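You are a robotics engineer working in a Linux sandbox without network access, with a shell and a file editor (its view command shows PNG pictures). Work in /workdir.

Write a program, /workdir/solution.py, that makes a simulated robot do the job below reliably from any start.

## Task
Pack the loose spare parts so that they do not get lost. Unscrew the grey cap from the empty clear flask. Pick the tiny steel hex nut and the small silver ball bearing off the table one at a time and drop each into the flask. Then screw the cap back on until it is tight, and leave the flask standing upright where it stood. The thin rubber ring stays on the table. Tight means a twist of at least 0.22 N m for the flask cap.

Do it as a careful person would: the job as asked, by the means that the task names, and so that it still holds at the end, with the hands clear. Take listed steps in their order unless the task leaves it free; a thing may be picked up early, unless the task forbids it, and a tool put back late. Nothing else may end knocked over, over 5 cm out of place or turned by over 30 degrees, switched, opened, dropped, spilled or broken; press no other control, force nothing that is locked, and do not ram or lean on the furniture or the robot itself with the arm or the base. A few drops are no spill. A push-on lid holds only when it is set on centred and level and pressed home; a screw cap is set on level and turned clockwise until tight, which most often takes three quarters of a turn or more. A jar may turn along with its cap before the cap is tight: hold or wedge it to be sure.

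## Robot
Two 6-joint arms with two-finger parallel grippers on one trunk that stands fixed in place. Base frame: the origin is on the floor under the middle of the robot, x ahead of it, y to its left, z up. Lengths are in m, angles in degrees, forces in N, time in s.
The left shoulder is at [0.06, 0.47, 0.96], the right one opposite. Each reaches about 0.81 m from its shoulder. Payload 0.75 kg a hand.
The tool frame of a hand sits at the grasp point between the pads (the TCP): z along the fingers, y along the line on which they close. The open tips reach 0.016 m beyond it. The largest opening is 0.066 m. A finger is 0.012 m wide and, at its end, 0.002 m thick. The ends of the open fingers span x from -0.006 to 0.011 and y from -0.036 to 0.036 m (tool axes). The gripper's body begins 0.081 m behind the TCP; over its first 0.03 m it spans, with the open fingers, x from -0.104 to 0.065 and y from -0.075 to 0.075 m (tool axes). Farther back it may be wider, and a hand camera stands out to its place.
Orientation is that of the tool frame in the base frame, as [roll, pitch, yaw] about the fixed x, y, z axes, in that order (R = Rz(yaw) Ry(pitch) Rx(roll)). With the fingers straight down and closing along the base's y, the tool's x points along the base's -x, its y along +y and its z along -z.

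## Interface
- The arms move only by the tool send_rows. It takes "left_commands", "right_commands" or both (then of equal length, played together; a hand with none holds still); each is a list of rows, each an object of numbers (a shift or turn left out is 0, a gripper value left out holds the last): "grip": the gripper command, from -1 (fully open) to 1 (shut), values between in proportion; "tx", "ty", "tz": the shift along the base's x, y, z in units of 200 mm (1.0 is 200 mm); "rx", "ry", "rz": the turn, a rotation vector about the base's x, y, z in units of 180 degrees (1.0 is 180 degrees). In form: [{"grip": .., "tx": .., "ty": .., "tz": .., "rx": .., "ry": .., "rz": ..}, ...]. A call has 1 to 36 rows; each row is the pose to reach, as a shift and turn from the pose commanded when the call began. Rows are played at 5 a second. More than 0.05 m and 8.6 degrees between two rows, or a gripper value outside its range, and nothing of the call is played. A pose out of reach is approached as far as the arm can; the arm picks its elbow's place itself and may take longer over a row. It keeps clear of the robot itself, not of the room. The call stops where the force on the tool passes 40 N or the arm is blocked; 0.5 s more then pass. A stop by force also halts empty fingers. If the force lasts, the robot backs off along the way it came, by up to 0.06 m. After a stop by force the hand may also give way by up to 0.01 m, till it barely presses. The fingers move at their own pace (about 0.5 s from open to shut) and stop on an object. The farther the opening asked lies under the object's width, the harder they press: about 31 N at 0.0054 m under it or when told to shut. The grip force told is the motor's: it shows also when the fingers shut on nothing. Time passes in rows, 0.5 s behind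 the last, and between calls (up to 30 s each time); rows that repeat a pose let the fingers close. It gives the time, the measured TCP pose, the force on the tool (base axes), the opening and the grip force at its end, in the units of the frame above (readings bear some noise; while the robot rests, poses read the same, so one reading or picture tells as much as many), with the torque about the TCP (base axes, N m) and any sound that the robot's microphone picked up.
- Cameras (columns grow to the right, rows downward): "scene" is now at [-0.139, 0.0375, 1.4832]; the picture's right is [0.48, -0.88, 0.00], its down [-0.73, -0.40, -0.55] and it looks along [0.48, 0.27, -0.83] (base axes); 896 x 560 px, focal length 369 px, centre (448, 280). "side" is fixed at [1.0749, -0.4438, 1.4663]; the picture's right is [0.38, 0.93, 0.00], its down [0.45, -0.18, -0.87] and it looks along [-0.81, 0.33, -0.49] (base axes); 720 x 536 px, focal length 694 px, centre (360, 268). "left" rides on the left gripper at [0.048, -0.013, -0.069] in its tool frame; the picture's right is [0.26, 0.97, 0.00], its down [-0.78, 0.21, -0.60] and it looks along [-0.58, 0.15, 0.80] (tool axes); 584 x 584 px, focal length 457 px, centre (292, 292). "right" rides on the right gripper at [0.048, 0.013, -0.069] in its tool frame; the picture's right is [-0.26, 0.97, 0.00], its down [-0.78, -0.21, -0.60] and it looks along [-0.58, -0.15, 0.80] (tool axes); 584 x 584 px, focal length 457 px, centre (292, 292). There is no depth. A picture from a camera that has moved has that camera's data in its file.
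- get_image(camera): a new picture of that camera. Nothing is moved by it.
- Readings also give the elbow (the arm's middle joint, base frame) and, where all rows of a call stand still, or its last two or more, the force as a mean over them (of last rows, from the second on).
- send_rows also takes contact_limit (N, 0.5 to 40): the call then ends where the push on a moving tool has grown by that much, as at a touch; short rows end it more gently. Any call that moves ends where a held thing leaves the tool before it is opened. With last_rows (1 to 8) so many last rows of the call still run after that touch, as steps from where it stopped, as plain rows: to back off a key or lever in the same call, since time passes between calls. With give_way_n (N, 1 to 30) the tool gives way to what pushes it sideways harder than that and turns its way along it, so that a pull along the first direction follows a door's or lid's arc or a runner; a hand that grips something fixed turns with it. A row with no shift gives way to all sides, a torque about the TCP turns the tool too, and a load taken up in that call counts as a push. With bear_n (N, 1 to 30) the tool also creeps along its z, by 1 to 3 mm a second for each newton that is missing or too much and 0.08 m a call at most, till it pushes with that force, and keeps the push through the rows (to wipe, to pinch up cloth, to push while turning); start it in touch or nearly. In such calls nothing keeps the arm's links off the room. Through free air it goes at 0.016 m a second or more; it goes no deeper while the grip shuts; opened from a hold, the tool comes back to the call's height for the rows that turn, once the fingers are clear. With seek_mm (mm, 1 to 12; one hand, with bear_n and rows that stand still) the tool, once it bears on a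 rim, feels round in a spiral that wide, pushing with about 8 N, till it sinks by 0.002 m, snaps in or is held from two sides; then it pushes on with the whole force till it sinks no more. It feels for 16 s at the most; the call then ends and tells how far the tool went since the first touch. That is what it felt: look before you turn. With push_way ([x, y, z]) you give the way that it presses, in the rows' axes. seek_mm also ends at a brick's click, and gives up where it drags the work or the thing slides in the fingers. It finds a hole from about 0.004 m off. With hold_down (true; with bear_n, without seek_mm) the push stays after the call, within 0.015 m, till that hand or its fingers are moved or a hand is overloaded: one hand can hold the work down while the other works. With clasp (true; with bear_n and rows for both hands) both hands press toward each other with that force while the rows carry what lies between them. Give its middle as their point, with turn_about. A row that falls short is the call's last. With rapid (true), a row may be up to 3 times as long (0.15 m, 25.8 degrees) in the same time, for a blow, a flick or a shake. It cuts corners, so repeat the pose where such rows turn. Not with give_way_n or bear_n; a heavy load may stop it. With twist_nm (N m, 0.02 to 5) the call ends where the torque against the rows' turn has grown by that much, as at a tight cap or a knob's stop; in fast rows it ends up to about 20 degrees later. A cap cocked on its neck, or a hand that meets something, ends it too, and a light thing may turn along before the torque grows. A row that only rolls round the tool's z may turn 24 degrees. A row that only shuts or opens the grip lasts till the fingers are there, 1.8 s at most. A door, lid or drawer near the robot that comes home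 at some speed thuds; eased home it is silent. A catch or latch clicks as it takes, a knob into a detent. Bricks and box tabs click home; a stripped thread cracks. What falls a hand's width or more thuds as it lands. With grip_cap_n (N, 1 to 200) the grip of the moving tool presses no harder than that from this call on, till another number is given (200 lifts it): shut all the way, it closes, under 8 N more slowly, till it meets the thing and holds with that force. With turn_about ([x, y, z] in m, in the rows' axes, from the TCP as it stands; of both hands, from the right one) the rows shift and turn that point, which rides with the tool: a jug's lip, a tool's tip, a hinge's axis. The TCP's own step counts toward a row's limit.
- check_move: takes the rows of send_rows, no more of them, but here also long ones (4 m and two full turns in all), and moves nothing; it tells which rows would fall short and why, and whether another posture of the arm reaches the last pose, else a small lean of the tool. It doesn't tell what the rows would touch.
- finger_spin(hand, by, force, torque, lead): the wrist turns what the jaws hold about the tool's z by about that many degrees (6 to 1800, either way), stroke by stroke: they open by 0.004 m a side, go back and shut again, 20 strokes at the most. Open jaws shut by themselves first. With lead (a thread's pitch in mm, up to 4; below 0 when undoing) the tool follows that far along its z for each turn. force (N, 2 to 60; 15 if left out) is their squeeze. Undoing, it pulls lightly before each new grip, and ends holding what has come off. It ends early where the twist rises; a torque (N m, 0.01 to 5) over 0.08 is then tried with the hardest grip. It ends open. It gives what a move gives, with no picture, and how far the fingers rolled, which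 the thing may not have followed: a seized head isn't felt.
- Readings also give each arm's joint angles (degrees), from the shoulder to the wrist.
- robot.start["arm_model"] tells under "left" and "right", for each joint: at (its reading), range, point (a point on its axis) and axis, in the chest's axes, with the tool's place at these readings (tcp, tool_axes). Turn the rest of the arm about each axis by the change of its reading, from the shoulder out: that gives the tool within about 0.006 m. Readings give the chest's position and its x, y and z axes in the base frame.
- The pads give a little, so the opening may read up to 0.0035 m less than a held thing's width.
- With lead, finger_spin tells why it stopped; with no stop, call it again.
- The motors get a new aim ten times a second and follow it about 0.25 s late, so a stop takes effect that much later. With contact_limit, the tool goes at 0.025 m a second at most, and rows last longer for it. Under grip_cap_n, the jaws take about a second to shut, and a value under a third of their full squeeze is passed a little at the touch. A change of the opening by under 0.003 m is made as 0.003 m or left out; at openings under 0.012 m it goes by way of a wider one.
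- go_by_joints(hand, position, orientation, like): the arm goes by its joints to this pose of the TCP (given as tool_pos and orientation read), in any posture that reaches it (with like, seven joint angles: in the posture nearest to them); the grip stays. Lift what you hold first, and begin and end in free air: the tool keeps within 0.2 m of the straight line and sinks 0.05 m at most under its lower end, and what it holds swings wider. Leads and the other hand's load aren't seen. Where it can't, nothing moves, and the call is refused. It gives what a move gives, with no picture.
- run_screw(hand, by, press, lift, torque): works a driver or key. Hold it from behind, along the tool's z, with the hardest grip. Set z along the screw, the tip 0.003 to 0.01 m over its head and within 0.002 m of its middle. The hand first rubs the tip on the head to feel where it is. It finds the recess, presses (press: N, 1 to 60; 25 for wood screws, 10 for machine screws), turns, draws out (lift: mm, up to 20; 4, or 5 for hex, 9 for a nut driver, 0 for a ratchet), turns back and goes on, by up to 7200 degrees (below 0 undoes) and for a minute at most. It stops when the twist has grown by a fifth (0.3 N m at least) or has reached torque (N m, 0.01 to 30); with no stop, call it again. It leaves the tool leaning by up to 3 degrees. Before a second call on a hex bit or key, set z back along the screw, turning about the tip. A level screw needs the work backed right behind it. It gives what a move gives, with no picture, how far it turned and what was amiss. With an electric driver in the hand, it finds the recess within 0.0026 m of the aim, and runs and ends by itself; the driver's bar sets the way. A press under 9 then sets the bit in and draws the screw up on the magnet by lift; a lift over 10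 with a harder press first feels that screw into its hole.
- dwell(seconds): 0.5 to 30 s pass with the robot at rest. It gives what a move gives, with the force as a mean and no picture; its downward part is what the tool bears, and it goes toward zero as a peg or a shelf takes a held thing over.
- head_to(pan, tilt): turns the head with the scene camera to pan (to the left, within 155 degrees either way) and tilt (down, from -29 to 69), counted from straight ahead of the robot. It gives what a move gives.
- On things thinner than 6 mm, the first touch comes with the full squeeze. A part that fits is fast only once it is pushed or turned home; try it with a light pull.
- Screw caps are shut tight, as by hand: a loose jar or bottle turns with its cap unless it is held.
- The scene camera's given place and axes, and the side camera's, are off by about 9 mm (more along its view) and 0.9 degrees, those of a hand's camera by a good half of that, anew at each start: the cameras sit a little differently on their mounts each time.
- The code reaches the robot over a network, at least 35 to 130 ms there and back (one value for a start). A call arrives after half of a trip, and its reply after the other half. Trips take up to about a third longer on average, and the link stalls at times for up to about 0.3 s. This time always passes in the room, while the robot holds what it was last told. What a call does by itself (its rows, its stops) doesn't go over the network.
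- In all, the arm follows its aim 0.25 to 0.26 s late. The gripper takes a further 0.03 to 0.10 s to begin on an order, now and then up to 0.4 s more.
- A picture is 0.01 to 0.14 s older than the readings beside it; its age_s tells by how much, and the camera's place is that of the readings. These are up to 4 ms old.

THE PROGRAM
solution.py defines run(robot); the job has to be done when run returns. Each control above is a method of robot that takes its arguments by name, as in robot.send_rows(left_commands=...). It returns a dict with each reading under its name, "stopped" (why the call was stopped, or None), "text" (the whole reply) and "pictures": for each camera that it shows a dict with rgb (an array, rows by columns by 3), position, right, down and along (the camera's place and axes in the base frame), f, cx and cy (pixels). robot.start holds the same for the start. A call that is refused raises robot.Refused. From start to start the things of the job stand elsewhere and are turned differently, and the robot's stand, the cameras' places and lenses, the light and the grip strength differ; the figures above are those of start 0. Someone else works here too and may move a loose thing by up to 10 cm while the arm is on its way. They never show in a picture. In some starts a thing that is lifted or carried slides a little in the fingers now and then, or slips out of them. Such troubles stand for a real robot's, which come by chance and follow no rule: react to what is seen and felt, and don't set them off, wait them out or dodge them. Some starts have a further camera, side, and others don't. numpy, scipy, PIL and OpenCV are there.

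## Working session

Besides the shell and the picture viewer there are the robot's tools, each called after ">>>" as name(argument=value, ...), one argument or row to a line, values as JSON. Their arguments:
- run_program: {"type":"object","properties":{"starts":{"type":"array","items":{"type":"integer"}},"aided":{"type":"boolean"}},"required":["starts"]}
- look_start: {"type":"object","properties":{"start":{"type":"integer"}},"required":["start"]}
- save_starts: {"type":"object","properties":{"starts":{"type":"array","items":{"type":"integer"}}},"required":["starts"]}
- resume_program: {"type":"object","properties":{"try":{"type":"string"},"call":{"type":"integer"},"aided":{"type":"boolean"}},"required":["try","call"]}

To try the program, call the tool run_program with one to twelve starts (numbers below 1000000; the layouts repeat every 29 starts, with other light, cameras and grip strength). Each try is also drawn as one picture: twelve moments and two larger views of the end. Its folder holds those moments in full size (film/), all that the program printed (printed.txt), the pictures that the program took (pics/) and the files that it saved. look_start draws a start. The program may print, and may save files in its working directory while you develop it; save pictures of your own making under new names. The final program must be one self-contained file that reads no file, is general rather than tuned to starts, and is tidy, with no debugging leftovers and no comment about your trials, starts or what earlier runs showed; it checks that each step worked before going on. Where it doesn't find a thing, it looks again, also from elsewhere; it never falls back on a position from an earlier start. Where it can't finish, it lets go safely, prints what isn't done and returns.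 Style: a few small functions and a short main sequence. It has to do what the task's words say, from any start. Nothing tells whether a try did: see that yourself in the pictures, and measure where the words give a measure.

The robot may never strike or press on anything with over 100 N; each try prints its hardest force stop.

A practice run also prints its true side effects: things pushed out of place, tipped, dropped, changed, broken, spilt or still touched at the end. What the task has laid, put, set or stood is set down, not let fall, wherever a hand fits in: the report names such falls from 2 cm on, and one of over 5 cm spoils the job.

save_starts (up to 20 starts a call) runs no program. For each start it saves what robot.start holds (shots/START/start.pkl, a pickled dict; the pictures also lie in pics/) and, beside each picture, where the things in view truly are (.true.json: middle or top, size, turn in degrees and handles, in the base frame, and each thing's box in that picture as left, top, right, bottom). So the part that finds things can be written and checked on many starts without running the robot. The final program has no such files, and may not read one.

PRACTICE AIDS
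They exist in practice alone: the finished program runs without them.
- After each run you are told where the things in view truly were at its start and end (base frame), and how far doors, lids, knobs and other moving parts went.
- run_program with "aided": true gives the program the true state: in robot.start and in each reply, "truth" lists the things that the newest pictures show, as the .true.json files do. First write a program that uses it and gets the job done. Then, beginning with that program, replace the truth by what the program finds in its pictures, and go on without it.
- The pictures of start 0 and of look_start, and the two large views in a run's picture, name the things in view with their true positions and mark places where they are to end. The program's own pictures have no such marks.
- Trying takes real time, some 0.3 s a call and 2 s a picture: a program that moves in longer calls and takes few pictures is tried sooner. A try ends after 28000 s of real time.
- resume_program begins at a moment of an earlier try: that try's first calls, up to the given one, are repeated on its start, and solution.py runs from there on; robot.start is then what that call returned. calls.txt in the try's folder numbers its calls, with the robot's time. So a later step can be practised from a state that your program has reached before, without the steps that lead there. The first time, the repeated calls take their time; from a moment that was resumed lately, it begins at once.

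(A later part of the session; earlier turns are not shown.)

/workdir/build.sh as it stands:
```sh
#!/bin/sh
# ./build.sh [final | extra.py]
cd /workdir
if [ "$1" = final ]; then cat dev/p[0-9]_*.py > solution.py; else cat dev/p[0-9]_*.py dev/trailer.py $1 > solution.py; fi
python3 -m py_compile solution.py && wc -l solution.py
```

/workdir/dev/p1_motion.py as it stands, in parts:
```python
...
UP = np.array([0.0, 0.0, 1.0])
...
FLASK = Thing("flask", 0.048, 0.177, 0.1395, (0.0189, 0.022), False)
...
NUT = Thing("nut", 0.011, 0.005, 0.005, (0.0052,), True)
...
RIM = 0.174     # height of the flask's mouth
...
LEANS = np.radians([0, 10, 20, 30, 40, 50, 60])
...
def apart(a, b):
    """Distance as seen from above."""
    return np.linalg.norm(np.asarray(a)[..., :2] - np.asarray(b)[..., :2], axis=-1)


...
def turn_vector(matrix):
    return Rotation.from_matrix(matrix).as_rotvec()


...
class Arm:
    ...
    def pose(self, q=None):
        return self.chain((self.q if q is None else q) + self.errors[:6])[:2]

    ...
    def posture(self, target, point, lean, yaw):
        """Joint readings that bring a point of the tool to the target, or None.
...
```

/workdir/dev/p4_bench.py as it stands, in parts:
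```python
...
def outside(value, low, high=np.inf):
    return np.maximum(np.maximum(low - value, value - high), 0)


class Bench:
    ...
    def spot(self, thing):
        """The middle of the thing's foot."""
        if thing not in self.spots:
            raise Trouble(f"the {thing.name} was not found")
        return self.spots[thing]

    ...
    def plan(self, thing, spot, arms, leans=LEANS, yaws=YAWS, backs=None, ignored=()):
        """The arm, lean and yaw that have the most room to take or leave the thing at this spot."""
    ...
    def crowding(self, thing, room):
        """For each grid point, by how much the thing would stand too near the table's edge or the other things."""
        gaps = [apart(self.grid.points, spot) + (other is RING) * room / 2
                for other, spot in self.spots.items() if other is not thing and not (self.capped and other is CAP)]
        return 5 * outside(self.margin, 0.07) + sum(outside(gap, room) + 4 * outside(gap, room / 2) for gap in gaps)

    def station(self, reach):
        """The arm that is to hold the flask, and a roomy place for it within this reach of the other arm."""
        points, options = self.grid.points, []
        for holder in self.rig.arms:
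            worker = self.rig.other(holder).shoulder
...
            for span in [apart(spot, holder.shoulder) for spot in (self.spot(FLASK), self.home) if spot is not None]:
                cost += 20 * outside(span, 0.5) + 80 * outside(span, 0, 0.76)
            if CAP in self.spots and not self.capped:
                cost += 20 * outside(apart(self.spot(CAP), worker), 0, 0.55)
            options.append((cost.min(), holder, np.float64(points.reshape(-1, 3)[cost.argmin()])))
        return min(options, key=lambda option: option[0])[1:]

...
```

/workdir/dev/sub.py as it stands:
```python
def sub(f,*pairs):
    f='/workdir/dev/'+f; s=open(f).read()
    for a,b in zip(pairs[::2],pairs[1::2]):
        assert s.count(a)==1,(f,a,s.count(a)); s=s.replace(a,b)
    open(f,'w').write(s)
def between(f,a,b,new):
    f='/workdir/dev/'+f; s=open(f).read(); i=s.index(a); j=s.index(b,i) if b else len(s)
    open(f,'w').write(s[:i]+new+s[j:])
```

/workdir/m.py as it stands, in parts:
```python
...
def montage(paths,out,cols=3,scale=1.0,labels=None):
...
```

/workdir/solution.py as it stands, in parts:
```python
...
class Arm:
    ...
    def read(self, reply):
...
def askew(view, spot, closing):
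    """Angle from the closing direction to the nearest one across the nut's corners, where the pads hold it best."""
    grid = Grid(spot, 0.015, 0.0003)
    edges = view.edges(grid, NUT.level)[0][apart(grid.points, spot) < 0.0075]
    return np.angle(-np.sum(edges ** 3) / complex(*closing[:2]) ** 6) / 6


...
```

```bash
cd /workdir; ./build.sh final; awk 'length>130{print FNR": "length}' solution.py | tr '\n' ' '; echo; python3 -m pyflakes solution.py 2>&1 | head; grep -nE "open\(|truth|pickle|start ?[0-9]|trial|debug|TODO" solution.py; python3 - <<'E'
import ast,re
s=open('/workdir/solution.py').read(); t=ast.parse(s)
names=[n.name for n in ast.walk(t) if isinstance(n,(ast.FunctionDef,ast.ClassDef))]+[x.id for n in t.body if isinstance(n,ast.Assign) for x in n.targets if isinstance(x,ast.Name)]
print('unused:',[n for n in names if len(re.findall(r'\b'+n+r'\b',s))<2])
print('longest:',sorted([(n.end_lineno-n.lineno+1,n.name) for n in ast.walk(t) if isinstance(n,ast.FunctionDef)])[-6:])
E
sed -n '/^def pose_for/,$p' solution.py | sed -n '28,56p;175,250p'
```

```text
972 solution.py
192: 137 486: 131 513: 136 597: 139 605: 144 
python3.13: No module named pyflakes
unused: ['run']
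longest: [(17, 'matches'), (19, 'pack'), (22, 'calibrate'), (22, 'seat_cap'), (22, 'take'), (23, 'follow')]


def take(bench, thing, arm, lean, yaw):
    """Steers the hand to the thing by its camera and closes it. Leaning fingers reach a little further."""
    grasp = GRASPS[thing]
    point = grasp.point + 0.004 * np.sin(lean) * np.array([np.cos(lean), 0, -np.sin(lean)])

    def goal(back):
        return pose_for(arm, bench.spot(thing) + UP * grasp.height, point + UP * back, lean, yaw)

    far, near = grasp.backs
    bench.travel(arm, goal(far), grasp.opening)
    view = bench.sight(arm, thing)
    if thing is NUT:
        with contextlib.suppress(Trouble):
            yaw = bench.plan(NUT, bench.spot(NUT), [arm], [lean], [yaw + askew(view, bench.spot(NUT), arm.pose()[1][:, 1])])[2]
    arm.line(*arm.pose(goal(near)), rest=2)
    if thing is not NUT or lean < 0.8:   # seen from that low, the nut's distance does not show
        bench.sight(arm, thing)
    arm.settle(*arm.pose(goal(near)), within=0.0015)
    arm.line(*arm.pose(goal(0)), step=0.006)
    if thing is CAP:
        arm.settle(*arm.pose(goal(0)))
    close_on(bench, arm, thing, lean)


def back_off(arm, distance):
    shift(arm, -arm.pose()[1][:, 2] * distance, step=0.01, rest=2)

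            worker.line(*worker.pose(goal(gap, aside)), rest=2)
        worker.settle(*worker.pose(goal(0.004, aside)), within=0.0007)
        if sinks(-0.009, aside) and sinks(SEAT - RIM + 0.003, aside):
            return
        worker.line(*worker.pose(goal(0.02)), step=0.005, rest=2)
    raise Trouble("the cap does not go on the neck")


def tighten(worker):
    """Turns the cap briskly until it resists, then in nudges until it resists firmly."""
    shift(worker, -UP * 0.003)
    resists, firm = False, 0
    for _ in range(50):
        if worker.q[5] * worker.sense > STROKE - 0.05:
            regrip(worker, 1)
        if resists:
            roll(worker, 0.05)
            resists, firm = -worker.twist > 0.2, firm + 1 if -worker.twist > FIRM else 0
            if firm == 3 or -worker.twist > 1.5 * FIRM:
                return
        else:
            resists = roll(worker, 0.9, pace=0.5, twist_nm=0.2) or -worker.twist > 0.17
    raise Trouble("the cap does not get tight")


# ---------------------------------------------------------------- the job

def open_flask(bench):
    if bench.capped:
        holder, worker = hold_flask(bench)
        take(bench, CAP, worker, 0, -WOUND)
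        unscrew(holder, worker)
        bench.capped = False
        bench.note(CAP, bench.cap_place(worker))
        back_off(worker, 0.035)
        put_down(bench, worker)
        withdraw(bench, worker)
        withdraw(bench, holder)


def bring_over_mouth(bench, arm):
    """Lifts the part in the hand and holds it just over the flask's mouth."""
    back_off(arm, 0.035)
    check_hold(arm)
    _, lean, yaw = bench.plan(arm.load, bench.spot(FLASK) + UP * (RIM + 0.02), [arm], LEANS[:-1], backs=[0.06], ignored=[FLASK])
    over = RIM + 0.007 + arm.load.width / 2 * np.sin(abs(lean - arm.lean))

    def goal(height, back=0):
        return pose_for(arm, bench.spot(FLASK) + UP * height, arm.point + UP * back, lean, yaw)

    bench.travel(arm, goal(FLASK.level, 0.11))
    bench.sight(arm, FLASK)
    arm.line(*arm.pose(goal(FLASK.level, 0.08)), rest=2)
    bench.sight(arm, FLASK)
    arm.line(*arm.pose(goal(over + 0.006)))
    arm.settle(*arm.pose(goal(over)))


def pack(bench, part):
    """Drops the part into the flask, and sees that it then lies on the flask's floor."""
    if bench.capped:
        raise Trouble("the flask is shut")
    if apart(bench.spot(part), bench.spot(FLASK)) < 0.11:
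        withdraw(bench, hold_flask(bench, reach=0.64)[0])   # makes room for the hand
    before, (arm, lean, yaw) = bench.rig.look(), bench.plan(part, bench.spot(part), bench.rig.arms)
    take(bench, part, arm, lean, yaw)
    try:
        bring_over_mouth(bench, arm)
    except Trouble:
        if holds(arm):
            raise
        print(f"the {part.name} slipped out of the fingers")   # it may have fallen into the flask all the same
    withdraw(bench, arm)
    if darkening(before, bench.rig.look(), bench.spot(FLASK), part) < 0.085:
        raise Trouble(f"the {part.name} is not seen in the flask")
    bench.packed.add(part)
```

```bash
cd /workdir; awk 'length>125{print FNR": "$0}' solution.py
```

```text
192:             rows = [dict(zip(("tx", "ty", "tz", "rx", "ry", "rz"), map(float, np.r_[(p - p0) / 0.2, turn_vector(rot @ rot0.T) / np.pi])))
486:             fits = cv2.findEssentialMat((a / a[:, 2:])[good, :2], (b / b[:, 2:])[good, :2], np.eye(3), cv2.RANSAC, 0.999, 0.002)[1]
513:         errors -= np.linalg.lstsq(np.r_[jac * weight[:, None], np.diag(1 / usual)], np.r_[miss * weight, errors / usual], rcond=None)[0]
597:                 gaps.append(np.hypot(outside(apart(middles, spot), 0, thing.width / 2), outside(middles[:, 2], 0, spot[2] + thing.height)))
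605:                 path = [arm.posture(spot + UP * grasp.height, grasp.point + UP * back, lean, yaw) for back in (*(backs or grasp.backs), -0.005)]
642:                     + 9 * outside(apart(points, worker), 0.3, reach) + 5 * outside(apart(points, holder.shoulder), 0.52, 0.68))
702:             yaw = bench.plan(NUT, bench.spot(NUT), [arm], [lean], [yaw + askew(view, bench.spot(NUT), arm.pose()[1][:, 1])])[2]
878:     _, lean, yaw = bench.plan(arm.load, bench.spot(FLASK) + UP * (RIM + 0.02), [arm], LEANS[:-1], backs=[0.06], ignored=[FLASK])
```

```bash
cd /workdir; python3 - <<'E'
exec(open('dev/sub.py').read())
sub('p1_motion.py','''            rows = [dict(zip(("tx", "ty", "tz", "rx", "ry", "rz"), map(float, np.r_[(p - p0) / 0.2, turn_vector(rot @ rot0.T) / np.pi])))
                    for p, rot in ahead]
''','''            moves = [np.r_[(p - p0) / 0.2, turn_vector(rot @ rot0.T) / np.pi] for p, rot in ahead]
            rows = [dict(zip(("tx", "ty", "tz", "rx", "ry", "rz"), move.tolist())) for move in moves]
''')
sub('p3_cal.py','''            fits = cv2.findEssentialMat((a / a[:, 2:])[good, :2], (b / b[:, 2:])[good, :2], np.eye(3), cv2.RANSAC, 0.999, 0.002)[1]
''','''            flat = [rays[good, :2] / rays[good, 2:] for rays in (a, b)]
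            fits = cv2.findEssentialMat(*flat, np.eye(3), cv2.RANSAC, 0.999, 0.002)[1]
''','''        errors -= np.linalg.lstsq(np.r_[jac * weight[:, None], np.diag(1 / usual)], np.r_[miss * weight, errors / usual], rcond=None)[0]
''','''        system = np.r_[jac * weight[:, None], np.diag(1 / usual)]
        errors -= np.linalg.lstsq(system, np.r_[miss * weight, errors / usual], rcond=None)[0]
''')
sub('p4_bench.py','''                gaps.append(np.hypot(outside(apart(middles, spot), 0, thing.width / 2), outside(middles[:, 2], 0, spot[2] + thing.height)))
''','''                gaps.append(np.hypot(outside(apart(middles, spot), 0, thing.width / 2),
                                     outside(middles[:, 2], 0, spot[2] + thing.height)))
''','''                path = [arm.posture(spot + UP * grasp.height, grasp.point + UP * back, lean, yaw) for back in (*(backs or grasp.backs), -0.005)]
''','''                path = [arm.posture(spot + UP * grasp.height, grasp.point + UP * back, lean, yaw)
                        for back in (*(backs or grasp.backs), -0.005)]
''','''            cost = (apart(points, self.spot(FLASK)) + 4 * self.crowding(FLASK, 0.14)
                    + 9 * outside(apart(points, worker), 0.3, reach) + 5 * outside(apart(points, holder.shoulder), 0.52, 0.68))
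''','''            cost = apart(points, self.spot(FLASK)) + 4 * self.crowding(FLASK, 0.14)
            cost += 9 * outside(apart(points, worker), 0.3, reach) + 5 * outside(apart(points, holder.shoulder), 0.52, 0.68)
''')
sub('p5_job.py','''        with contextlib.suppress(Trouble):
            yaw = bench.plan(NUT, bench.spot(NUT), [arm], [lean], [yaw + askew(view, bench.spot(NUT), arm.pose()[1][:, 1])])[2]
''','''        square = yaw + askew(view, bench.spot(NUT), arm.pose()[1][:, 1])
        with contextlib.suppress(Trouble):
            yaw = bench.plan(NUT, bench.spot(NUT), [arm], [lean], [square])[2]
''','''    _, lean, yaw = bench.plan(arm.load, bench.spot(FLASK) + UP * (RIM + 0.02), [arm], LEANS[:-1], backs=[0.06], ignored=[FLASK])
''','''    mouth = bench.spot(FLASK) + UP * RIM
    _, lean, yaw = bench.plan(arm.load, mouth + UP * 0.02, [arm], LEANS[:-1], backs=[0.06], ignored=[FLASK])
''')
E
./build.sh final; cp solution.py v/final_a.py
```

```text
978 solution.py
```

>>> run_program(
  starts=[101,202,303,404,505,606,707,808,909,1010,1111,1212],
)

```text
start 101: the program ran to its end; ended at 372 s after 191 calls; force stops 0; side effects: none; picture: runs/032_start101/film.png
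truly, at the start (base frame, m): water flask middle [0.411, 0.133, 0.887], turned -49.0 degrees; small ball bearing middle [0.463, 0.239, 0.804], turned 30.0 degrees; steel nut middle [0.501, -0.045, 0.802], turned -42.0 degrees; flask cap middle [0.411, 0.133, 0.959], turned -49.0 degrees
truly, at the end (base frame, m): water flask middle [0.411, 0.132, 0.887], turned -46.0 degrees; small ball bearing middle [0.415, 0.127, 0.808], turned 69.0 degrees; steel nut middle [0.423, 0.142, 0.809], turned 145.0 degrees; flask cap middle [0.411, 0.132, 0.96], turned 8.0 degrees
The job is done.

start 202: the program ran to its end; ended at 352 s after 187 calls; force stops 0; side effects: none; picture: runs/032_start202/film.png
truly, at the start (base frame, m): water flask middle [0.428, -0.012, 0.887], turned -148.0 degrees; small ball bearing middle [0.484, 0.138, 0.804], turned -47.0 degrees; steel nut middle [0.521, -0.094, 0.802], turned -13.0 degrees; flask cap middle [0.428, -0.012, 0.959], turned -148.0 degrees
truly, at the end (base frame, m): water flask middle [0.426, -0.008, 0.887], turned -146.0 degrees; small ball bearing middle [0.427, -0.003, 0.808], turned 152.0 degrees; steel nut middle [0.416, -0.019, 0.806], turned 22.0 degrees
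The job is done.

start 303: the program ran to its end; ended at 378 s after 199 calls; force stops 1, the hardest at 40 N; side effects: none; picture: runs/032_start303/film.png
truly, at the start (base frame, m): water flask middle [0.265, -0.089, 0.887], turned -106.0 degrees; small ball bearing middle [0.245, 0.017, 0.804], turned -169.0 degrees; steel nut middle [0.294, -0.206, 0.802], turned -83.0 degrees; flask cap middle [0.265, -0.089, 0.959], turned -106.0 degrees; o-ring middle [0.466, -0.3, 0.801], turned -90.0 degrees
truly, at the end (base frame, m): water flask middle [0.263, -0.085, 0.887], turned -107.0 degrees; small ball bearing middle [0.258, -0.083, 0.808], turned 172.0 degrees; steel nut middle [0.274, -0.095, 0.806], turned -174.0 degrees; flask cap middle [0.263, -0.085, 0.96], turned -51.0 degrees; o-ring middle [0.466, -0.3, 0.801], turned -90.0 degrees
The job is done.

start 404: the program ran to its end; ended at 348 s after 187 calls; force stops 0; side effects: none; picture: runs/032_start404/film.png
truly, at the start (base frame, m): water flask middle [0.345, -0.059, 0.887], turned -75.0 degrees; small ball bearing middle [0.298, 0.024, 0.804], turned 138.0 degrees; steel nut middle [0.455, -0.206, 0.802], turned -42.0 degrees; flask cap middle [0.345, -0.059, 0.959], turned -75.0 degrees
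truly, at the end (base frame, m): water flask middle [0.344, -0.057, 0.887], turned -74.0 degrees; small ball bearing middle [0.344, -0.06, 0.811], turned 80.0 degrees; steel nut middle [0.354, -0.068, 0.807], turned -26.0 degrees
The job is done.

start 505: the program ran to its end; ended at 372 s after 193 calls; force stops 0; side effects: none; picture: runs/032_start505/film.png
truly, at the start (base frame, m): water flask middle [0.359, 0.021, 0.887], turned -39.0 degrees; small ball bearing middle [0.362, 0.115, 0.804], turned -179.0 degrees; steel nut middle [0.53, -0.064, 0.802], turned -168.0 degrees; flask cap middle [0.359, 0.021, 0.959], turned -39.0 degrees; o-ring middle [0.53, -0.149, 0.801], turned -90.0 degrees
truly, at the end (base frame, m): water flask middle [0.357, 0.022, 0.887], turned -34.0 degrees; small ball bearing middle [0.359, 0.022, 0.811], turned -135.0 degrees; steel nut middle [0.36, 0.022, 0.806], turned -143.0 degrees
The job is done.

start 606: the program ran to its end; ended at 393 s after 207 calls; force stops 0; side effects: none; picture: runs/032_start606/film.png
truly, at the start (base frame, m): water flask middle [0.495, -0.039, 0.887], turned 71.0 degrees; small ball bearing middle [0.38, 0.103, 0.804], turned -78.0 degrees; steel nut middle [0.564, -0.165, 0.802], turned -160.0 degrees; flask cap middle [0.495, -0.039, 0.959], turned 71.0 degrees
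truly, at the end (base frame, m): water flask middle [0.493, -0.034, 0.887], turned 70.0 degrees; small ball bearing middle [0.499, -0.035, 0.808], turned 165.0 degrees; steel nut middle [0.483, -0.023, 0.806], turned -60.0 degrees
The job is done.

start 707: the program ran to its end; ended at 350 s after 176 calls; force stops 0; side effects: none; picture: runs/032_start707/film.png
truly, at the start (base frame, m): water flask middle [0.525, -0.066, 0.887], turned 142.0 degrees; small ball bearing middle [0.554, 0.082, 0.804], turned 49.0 degrees; steel nut middle [0.572, -0.169, 0.802], turned 156.0 degrees; flask cap middle [0.525, -0.066, 0.959], turned 142.0 degrees
truly, at the end (base frame, m): water flask middle [0.524, -0.065, 0.887], turned 145.0 degrees; small ball bearing middle [0.518, -0.063, 0.81], turned 57.0 degrees
The job is done.

start 808: the program ran to its end; ended at 364 s after 185 calls; force stops 0; side effects: none; picture: runs/032_start808/film.png
truly, at the start (base frame, m): water flask middle [0.494, 0.162, 0.887], turned 91.0 degrees; small ball bearing middle [0.344, 0.208, 0.804], turned 142.0 degrees; steel nut middle [0.61, -0.099, 0.802], turned 88.0 degrees; flask cap middle [0.494, 0.162, 0.959], turned 91.0 degrees
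truly, at the end (base frame, m): water flask middle [0.487, 0.167, 0.887], turned 93.0 degrees; small ball bearing middle [0.483, 0.167, 0.808], turned 99.0 degrees; steel nut middle [0.5, 0.159, 0.806], turned 113.0 degrees; flask cap middle [0.487, 0.167, 0.96], turned 142.0 degrees
The job is done.

start 909: the program ran to its end; ended at 506 s after 266 calls; force stops 0; side effects: none; picture: runs/032_start909/film.png
truly, at the start (base frame, m): water flask middle [0.31, -0.063, 0.887], turned -122.0 degrees; small ball bearing middle [0.349, 0.003, 0.804], turned 69.0 degrees; steel nut middle [0.401, -0.087, 0.802], turned 178.0 degrees; flask cap middle [0.31, -0.063, 0.959], turned -122.0 degrees; o-ring middle [0.486, -0.3, 0.801], turned -90.0 degrees
truly, at the end (base frame, m): water flask middle [0.307, -0.057, 0.887], turned -118.0 degrees; small ball bearing middle [0.308, -0.063, 0.81], turned 33.0 degrees; steel nut middle [0.302, -0.044, 0.807], turned 158.0 degrees; o-ring middle [0.486, -0.3, 0.801], turned -90.0 degrees; flask cap middle [0.307, -0.057, 0.96], turned -50.0 degrees
the nut is not in the left hand; looking again
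The job is done.

start 1010: the program ran to its end; ended at 377 s after 197 calls; force stops 0; side effects: none; picture: runs/032_start1010/film.png
truly, at the start (base frame, m): water flask middle [0.413, 0.053, 0.887], turned 146.0 degrees; small ball bearing middle [0.397, 0.126, 0.804], turned -85.0 degrees; steel nut middle [0.542, -0.165, 0.802], turned 69.0 degrees; flask cap middle [0.413, 0.053, 0.959], turned 146.0 degrees
truly, at the end (base frame, m): water flask middle [0.407, 0.059, 0.887], turned 140.0 degrees; small ball bearing middle [0.405, 0.065, 0.811], turned -93.0 degrees; steel nut middle [0.412, 0.049, 0.806], turned 34.0 degrees
The job is done.

start 1111: the program ran to its end; ended at 350 s after 182 calls; force stops 0; side effects: none; picture: runs/032_start1111/film.png
truly, at the start (base frame, m): water flask middle [0.287, 0.209, 0.887], turned 4.0 degrees; small ball bearing middle [0.37, 0.299, 0.804], turned -10.0 degrees; steel nut middle [0.458, -0.042, 0.802], turned -35.0 degrees; flask cap middle [0.287, 0.209, 0.959], turned 4.0 degrees
truly, at the end (base frame, m): water flask middle [0.286, 0.208, 0.887], turned 4.0 degrees; small ball bearing middle [0.284, 0.204, 0.812], turned 94.0 degrees; steel nut middle [0.29, 0.199, 0.806], turned 53.0 degrees; flask cap middle [0.286, 0.208, 0.96], turned 41.0 degrees
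truly, parts that move: second belt advance button slides from 0 (shut) to 5 (open) mm: -0 at the start, -0 to -0 on the way, -0 at the end
The job is done.

start 1212: the program ran to its end; ended at 455 s after 239 calls; force stops 0; side effects: none; picture: runs/032_start1212/film.png
truly, at the start (base frame, m): water flask middle [0.502, 0.016, 0.887], turned -96.0 degrees; small ball bearing middle [0.478, 0.133, 0.804], turned 59.0 degrees; steel nut middle [0.636, -0.138, 0.802], turned 136.0 degrees; flask cap middle [0.502, 0.016, 0.959], turned -96.0 degrees
truly, at the end (base frame, m): water flask middle [0.501, 0.01, 0.887], turned -97.0 degrees; small ball bearing middle [0.501, 0.016, 0.811], turned -24.0 degrees; steel nut middle [0.504, 0.002, 0.806], turned 165.0 degrees
the bearing slipped out of the fingers
the bearing is not seen in the flask; looking again
The job is done.
```

```bash
cd /workdir; ls runs/032_start707 runs/032_start707/film; ls runs/032_start707/pics | tail -12; python3 -c "
from PIL import Image; print(Image.open('runs/032_start707/film.png').size)"
```

```text
runs/032_start707:
calls.txt
film
film.png
pics
printed.txt
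solution.py

runs/032_start707/film:
00_0s.png
01_17s.png
02_35s.png
03_60s.png
04_98s.png
05_118s.png
06_161s.png
07_180s.png
08_208s.png
09_247s.png
10_293s.png
11_350s.png
171_right.json
171_right.png
173_right.json
173_right.png
174_right.json
174_right.png
183_right.json
183_right.png
185_right.json
185_right.png
208_left.json
208_left.png
(1280, 1000)
```

View /workdir/runs/032_start707/film.png

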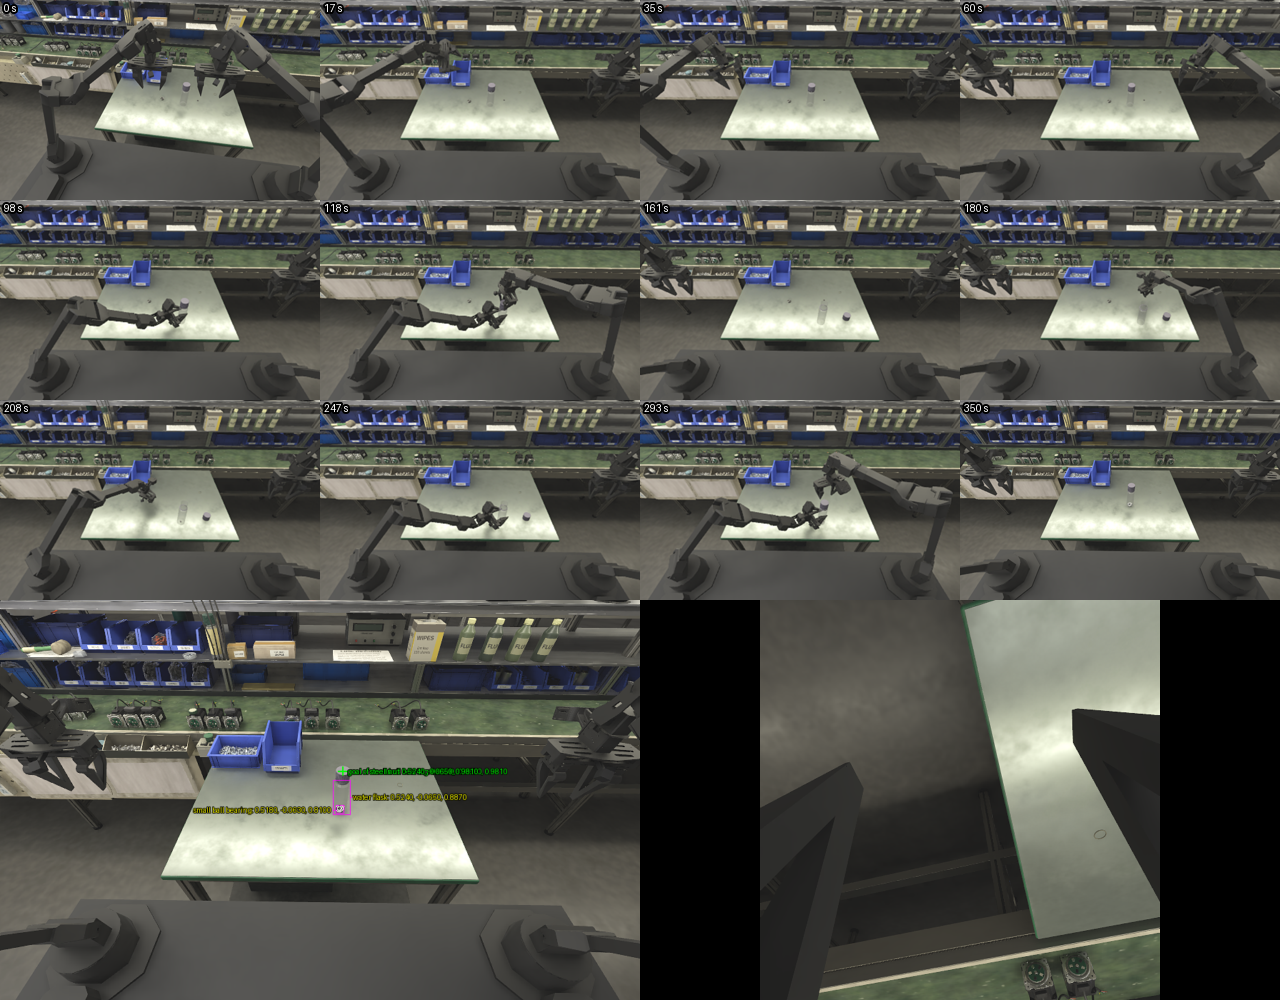

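```bash
cd /workdir; ls runs | grep '^032'; ls runs/032_start707; ls runs/032_start707/film; ls runs/032_start707/pics | head -100; cat runs/032_start707/printed.txt; cat m.py; cmp solution.py v/final_a.py && echo same
```

```text
032_start101
032_start1010
032_start1111
032_start1212
032_start202
032_start303
032_start404
032_start505
032_start606
032_start707
032_start808
032_start909
calls.txt
film
film.png
pics
printed.txt
solution.py
00_0s.png
01_17s.png
02_35s.png
03_60s.png
04_98s.png
05_118s.png
06_161s.png
07_180s.png
08_208s.png
09_247s.png
10_293s.png
11_350s.png
000_left.json
000_left.png
000_right.json
000_right.png
000_scene.json
000_scene.png
000_side.json
000_side.png
008_scene.json
008_scene.png
010_left.json
010_left.png
013_left.json
013_left.png
015_left.json
015_left.png
018_left.json
018_left.png
020_left.json
020_left.png
023_left.json
023_left.png
025_left.json
025_left.png
028_left.json
028_left.png
031_right.json
031_right.png
034_right.json
034_right.png
036_right.json
036_right.png
039_right.json
039_right.png
041_right.json
041_right.png
044_right.json
044_right.png
046_right.json
046_right.png
049_right.json
049_right.png
053_left.json
053_left.png
055_left.json
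055_left.png
070_right.json
070_right.png
072_right.json
072_right.png
097_scene.json
097_scene.png
099_right.json
099_right.png
102_right.json
102_right.png
111_right.json
111_right.png
113_right.json
113_right.png
120_scene.json
120_scene.png
121_scene.json
121_scene.png
123_left.json
123_left.png
125_left.json
125_left.png
135_left.json
135_left.png
137_left.json
137_left.png
144_scene.json
144_scene.png
146_left.json
146_left.png
148_left.json
148_left.png
156_right.json
156_right.png
158_right.json
158_right.png
170_right.json
170_right.png
171_right.json
171_right.png
173_right.json
173_right.png
174_right.json
174_right.png
183_right.json
183_right.png
185_right.json
185_right.png
208_left.json
208_left.png
The job is done.
import sys,cv2,numpy as np
def montage(paths,out,cols=3,scale=1.0,labels=None):
    ims=[cv2.imread(p) if isinstance(p,str) else p for p in paths]
    ims=[cv2.resize(i,None,fx=scale,fy=scale,interpolation=cv2.INTER_AREA if scale<1 else cv2.INTER_CUBIC) for i in ims]
    h=max(i.shape[0] for i in ims);w=max(i.shape[1] for i in ims)
    rows=(len(ims)+cols-1)//cols
    M=np.zeros((rows*h,cols*w,3),np.uint8)
    for k,i in enumerate(ims):
        r,c=divmod(k,cols); M[r*h:r*h+i.shape[0],c*w:c*w+i.shape[1]]=i
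        l=labels[k] if labels else (paths[k].split('/')[-1][:-4] if isinstance(paths[k],str) else str(k))
        cv2.putText(M,l,(c*w+4,r*h+16),0,.5,(0,255,255),1)
    cv2.imwrite(out,M)
if __name__=='__main__':
    montage(sys.argv[4:],sys.argv[1],int(sys.argv[2]),float(sys.argv[3]))
same
```

```bash
cd /workdir; cat runs/032_start707/calls.txt | cut -c1-150 | sed -n '95,215p'; python3 -c "
import cv2
for f in ['runs/032_start707/film/11_350s.png','runs/032_start707/film.png']:
    print(cv2.imread(f).shape)
"; python3 m.py chk707.png 3 0.8 runs/032_start707/pics/{111,113}_right.png runs/032_start707/pics/{123,125,135,137,146,148,208}_left.png
```

```text
95 195.8 s send_rows
96 195.9 s get_image
97 196.0 s get_image
98 201.8 s send_rows
99 201.9 s get_image
100 204.8 s send_rows
101 204.8 s get_image
102 205.9 s send_rows
103 207.5 s send_rows
104 209.3 s send_rows
105 211.1 s send_rows
106 212.7 s send_rows
107 214.5 s send_rows
108 219.3 s send_rows
109 219.4 s get_image
110 221.3 s send_rows
111 221.3 s get_image
112 223.6 s send_rows
113 224.4 s send_rows
114 227.1 s send_rows
115 229.1 s send_rows
116 234.3 s send_rows
117 234.4 s get_image
118 240.9 s send_rows
119 241.0 s get_image
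120 243.1 s send_rows
121 243.1 s get_image
122 244.2 s send_rows
123 246.8 s send_rows
124 248.6 s send_rows
125 250.4 s send_rows
126 252.2 s send_rows
127 256.3 s send_rows
128 256.4 s get_image
129 258.2 s send_rows
130 258.3 s get_image
131 259.4 s send_rows
132 261.6 s send_rows
133 262.4 s send_rows
134 263.2 s send_rows
135 265.0 s send_rows
136 266.8 s send_rows
137 268.6 s send_rows
138 270.4 s send_rows
139 277.6 s send_rows
140 277.7 s get_image
141 278.4 s get_image
142 280.1 s send_rows
143 280.1 s get_image
144 280.8 s get_image
145 282.3 s send_rows
146 283.1 s send_rows
147 284.7 s send_rows
148 287.1 s send_rows
149 288.9 s send_rows
150 290.7 s send_rows
151 293.1 s send_rows
152 293.2 s get_image
153 295.0 s send_rows
154 295.1 s get_image
155 297.6 s send_rows
156 299.4 s send_rows
157 301.0 s send_rows
158 302.6 s send_rows
159 303.6 s send_rows
160 307.2 s send_rows
161 310.8 s send_rows
162 314.4 s send_rows
163 318.0 s send_rows
164 322.0 s send_rows
165 323.0 s send_rows
166 323.9 s send_rows
167 326.2 s send_rows
168 328.2 s send_rows
169 332.4 s send_rows
170 334.0 s send_rows
171 337.6 s send_rows
172 339.2 s send_rows
173 341.0 s send_rows
174 343.2 s send_rows
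175 343.3 s get_image
176 350.0 s send_rows
(400, 640, 3)
(1000, 1280, 3)
```

View /workdir/chk707.png

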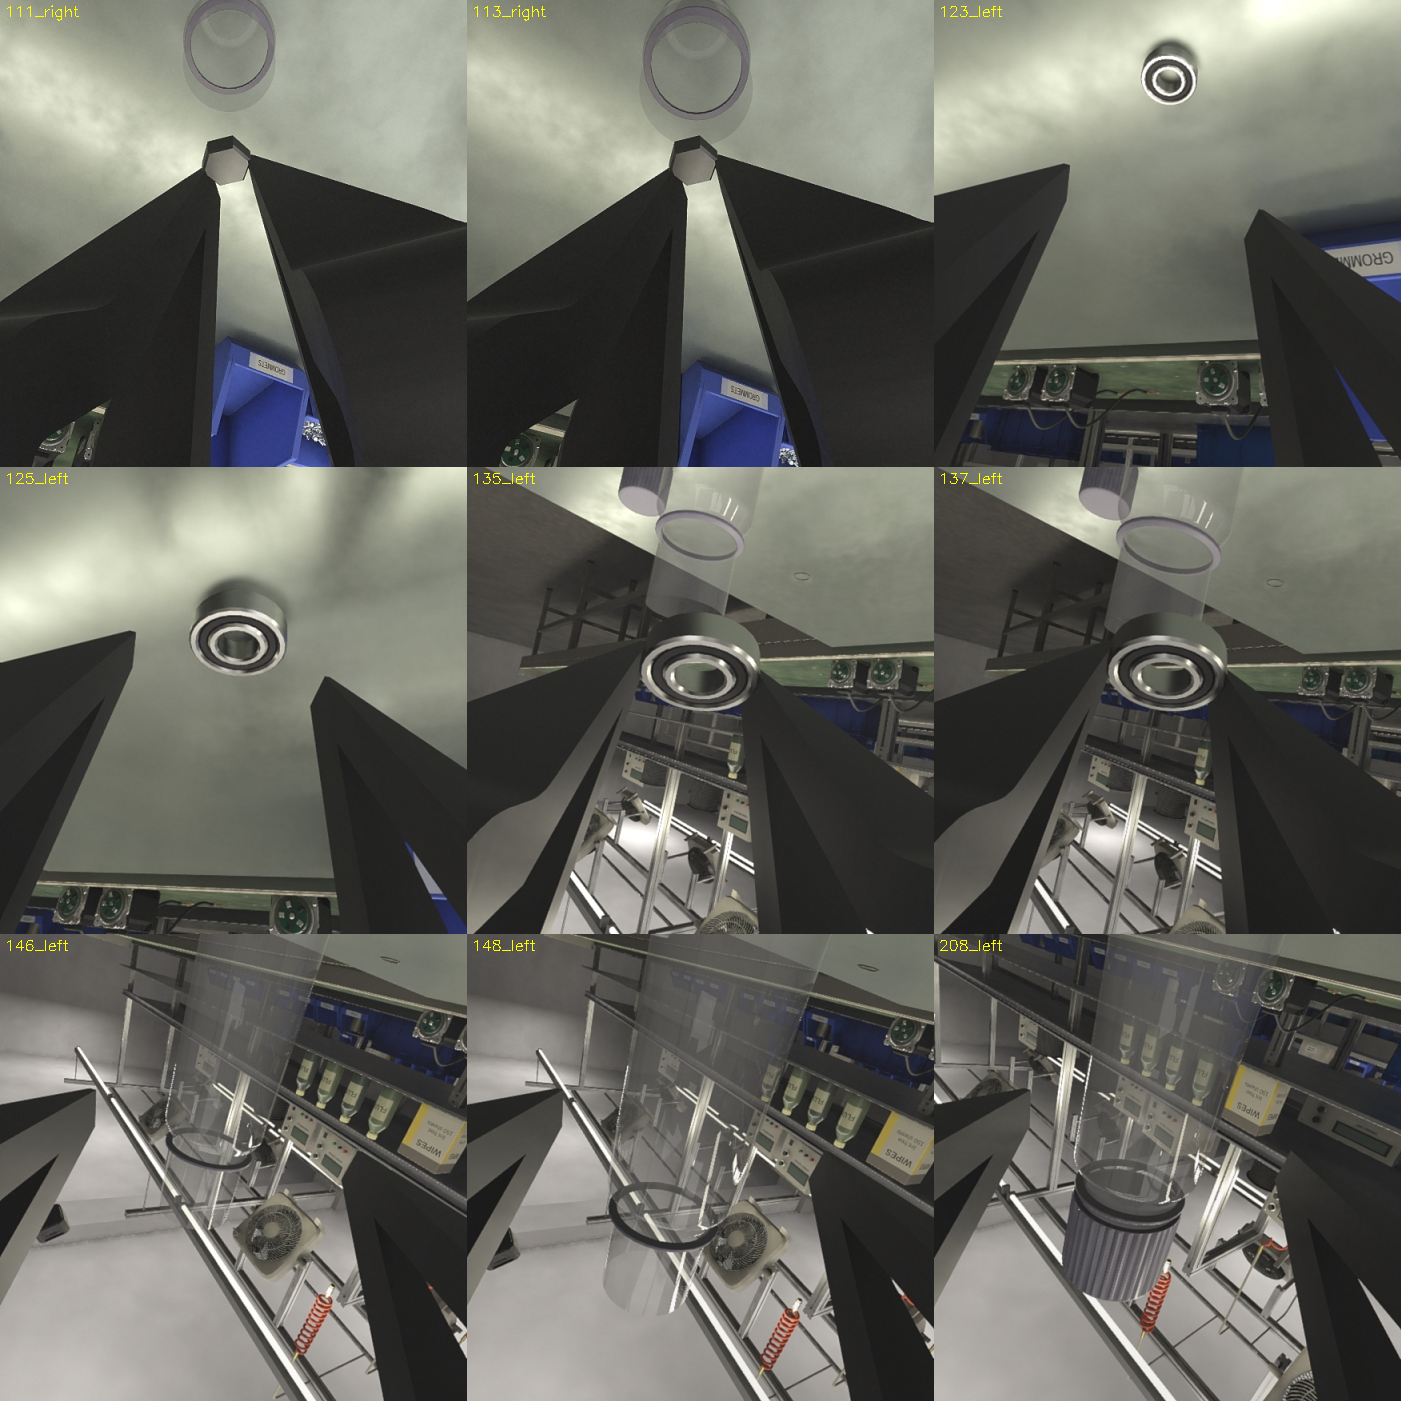

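```bash
cd /workdir; python3 m.py chk707b.png 2 0.8 runs/032_start707/pics/{097,120,121,144}_scene.png; python3 m.py chk_end.png 3 0.75 $(for s in 101 202 303 404 505 606 707 808 909 1010 1111 1212; do ls runs/032_start$s/film/11_*.png; done); python3 - <<'E'
import glob,sys
sys.path.insert(0,'.')
from m import montage
S=[101,202,303,404,505,606,707,808,909,1010,1111,1212]
fs=[sorted(glob.glob(f'runs/032_start{s}/pics/*.png'))[-1] for s in S]
print(fs)
montage(fs,'chk_last.png',4,0.6,labels=[str(s) for s in S])
E
```

```text
['runs/032_start101/pics/225_right.png', 'runs/032_start202/pics/219_left.png', 'runs/032_start303/pics/232_left.png', 'runs/032_start404/pics/220_left.png', 'runs/032_start505/pics/226_left.png', 'runs/032_start606/pics/242_left.png', 'runs/032_start707/pics/208_left.png', 'runs/032_start808/pics/219_left.png', 'runs/032_start909/pics/305_left.png', 'runs/032_start1010/pics/231_left.png', 'runs/032_start1111/pics/213_right.png', 'runs/032_start1212/pics/274_right.png']
```

View /workdir/chk707b.png

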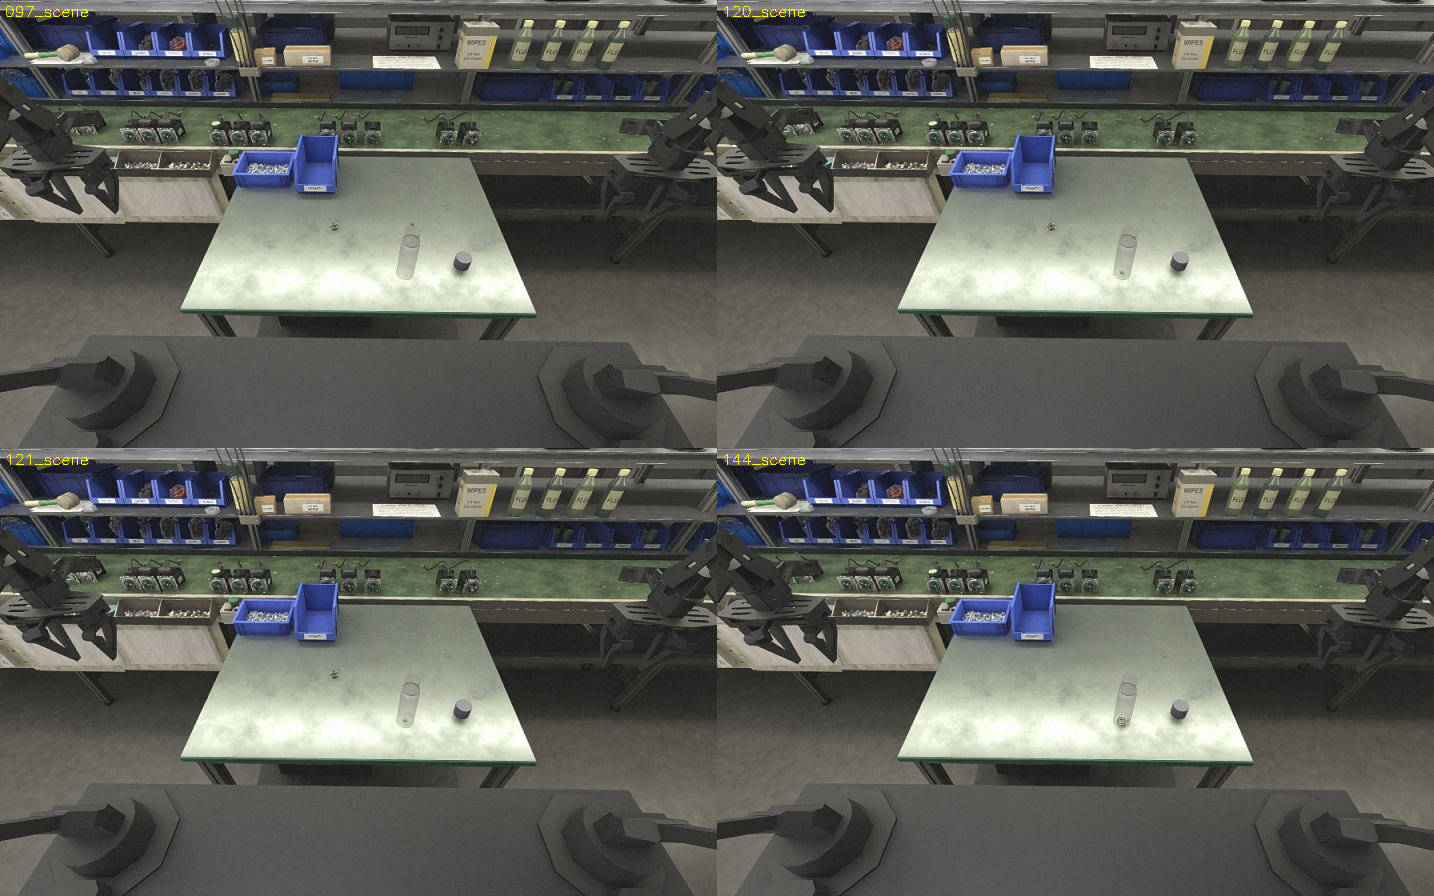

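View /workdir/chk_last.png

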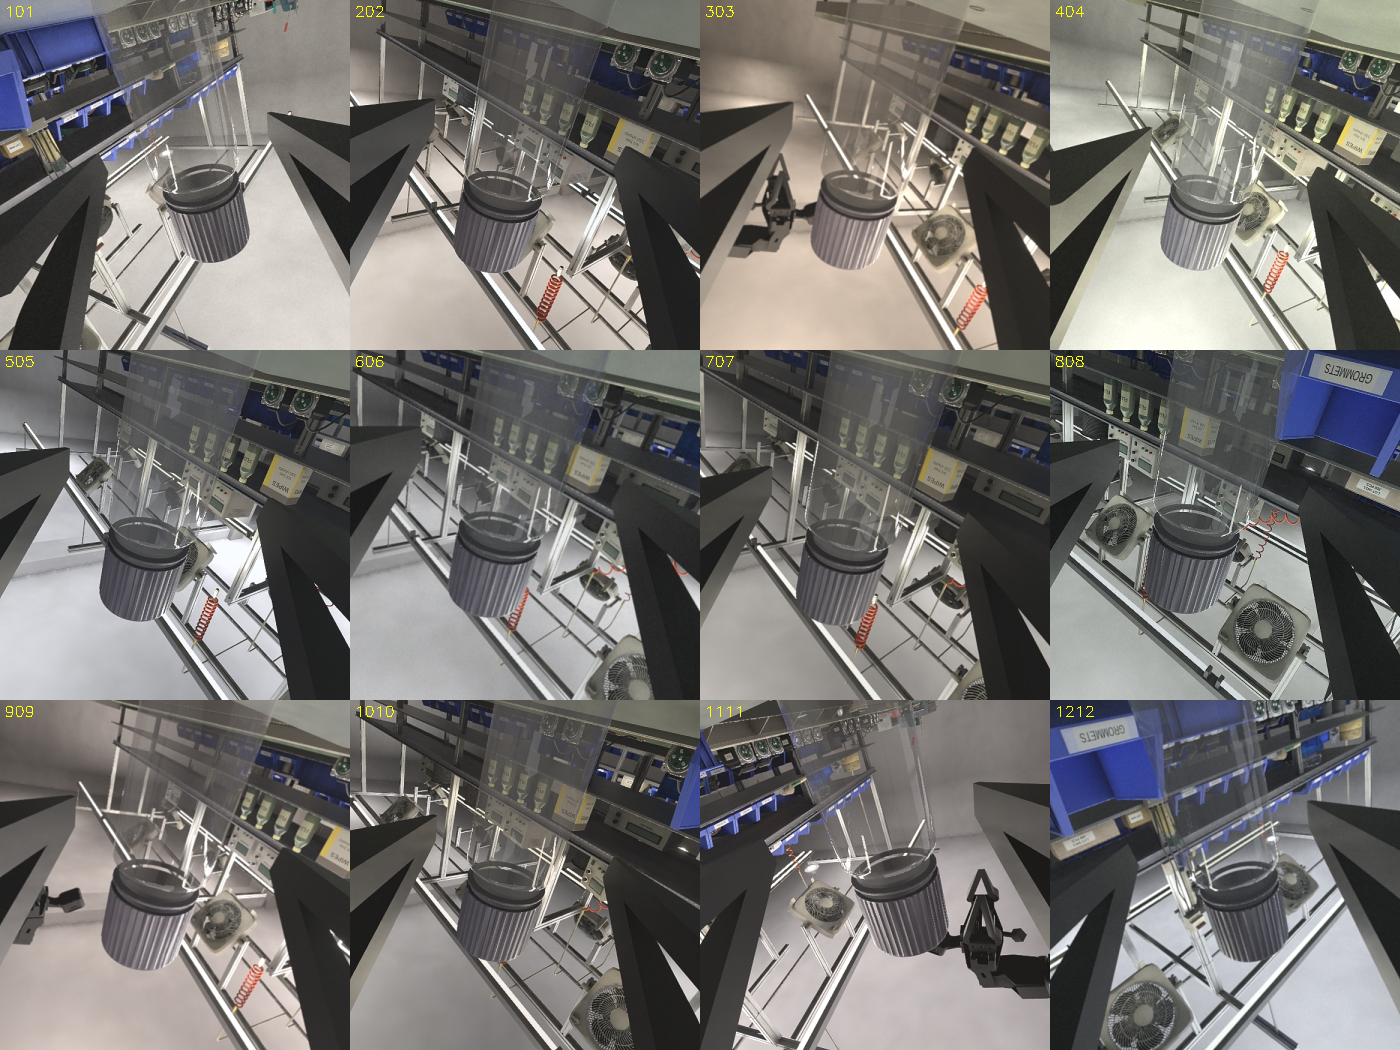

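```bash
cd /workdir; grep -v -E 'send_rows$|get_image$' runs/032_start303/calls.txt | cut -c1-300; echo; wc -l runs/032_start303/calls.txt; ls runs/032_start303/pics/*.png | xargs -n1 basename | tr '\n' ' '; echo; ls runs/032_start303/film; cat runs/032_start303/printed.txt
```

```text
5 10.8 s head_to

199 runs/032_start303/calls.txt
000_left.png 000_right.png 000_scene.png 000_side.png 007_scene.png 009_left.png 012_left.png 014_left.png 017_left.png 019_left.png 022_left.png 024_left.png 027_left.png 030_right.png 033_right.png 035_right.png 038_right.png 040_right.png 043_right.png 045_right.png 048_right.png 052_left.png 054_left.png 070_right.png 072_right.png 098_scene.png 100_right.png 102_right.png 112_right.png 114_right.png 124_scene.png 125_scene.png 127_right.png 129_right.png 139_right.png 141_right.png 148_scene.png 151_left.png 153_left.png 161_right.png 163_right.png 177_right.png 178_right.png 180_right.png 181_right.png 189_right.png 190_right.png 192_right.png 194_right.png 207_right.png 209_right.png 232_left.png 
00_0s.png
01_23s.png
02_42s.png
03_81s.png
04_105s.png
05_127s.png
06_163s.png
07_185s.png
08_212s.png
09_253s.png
10_302s.png
11_378s.png
The job is done.
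```

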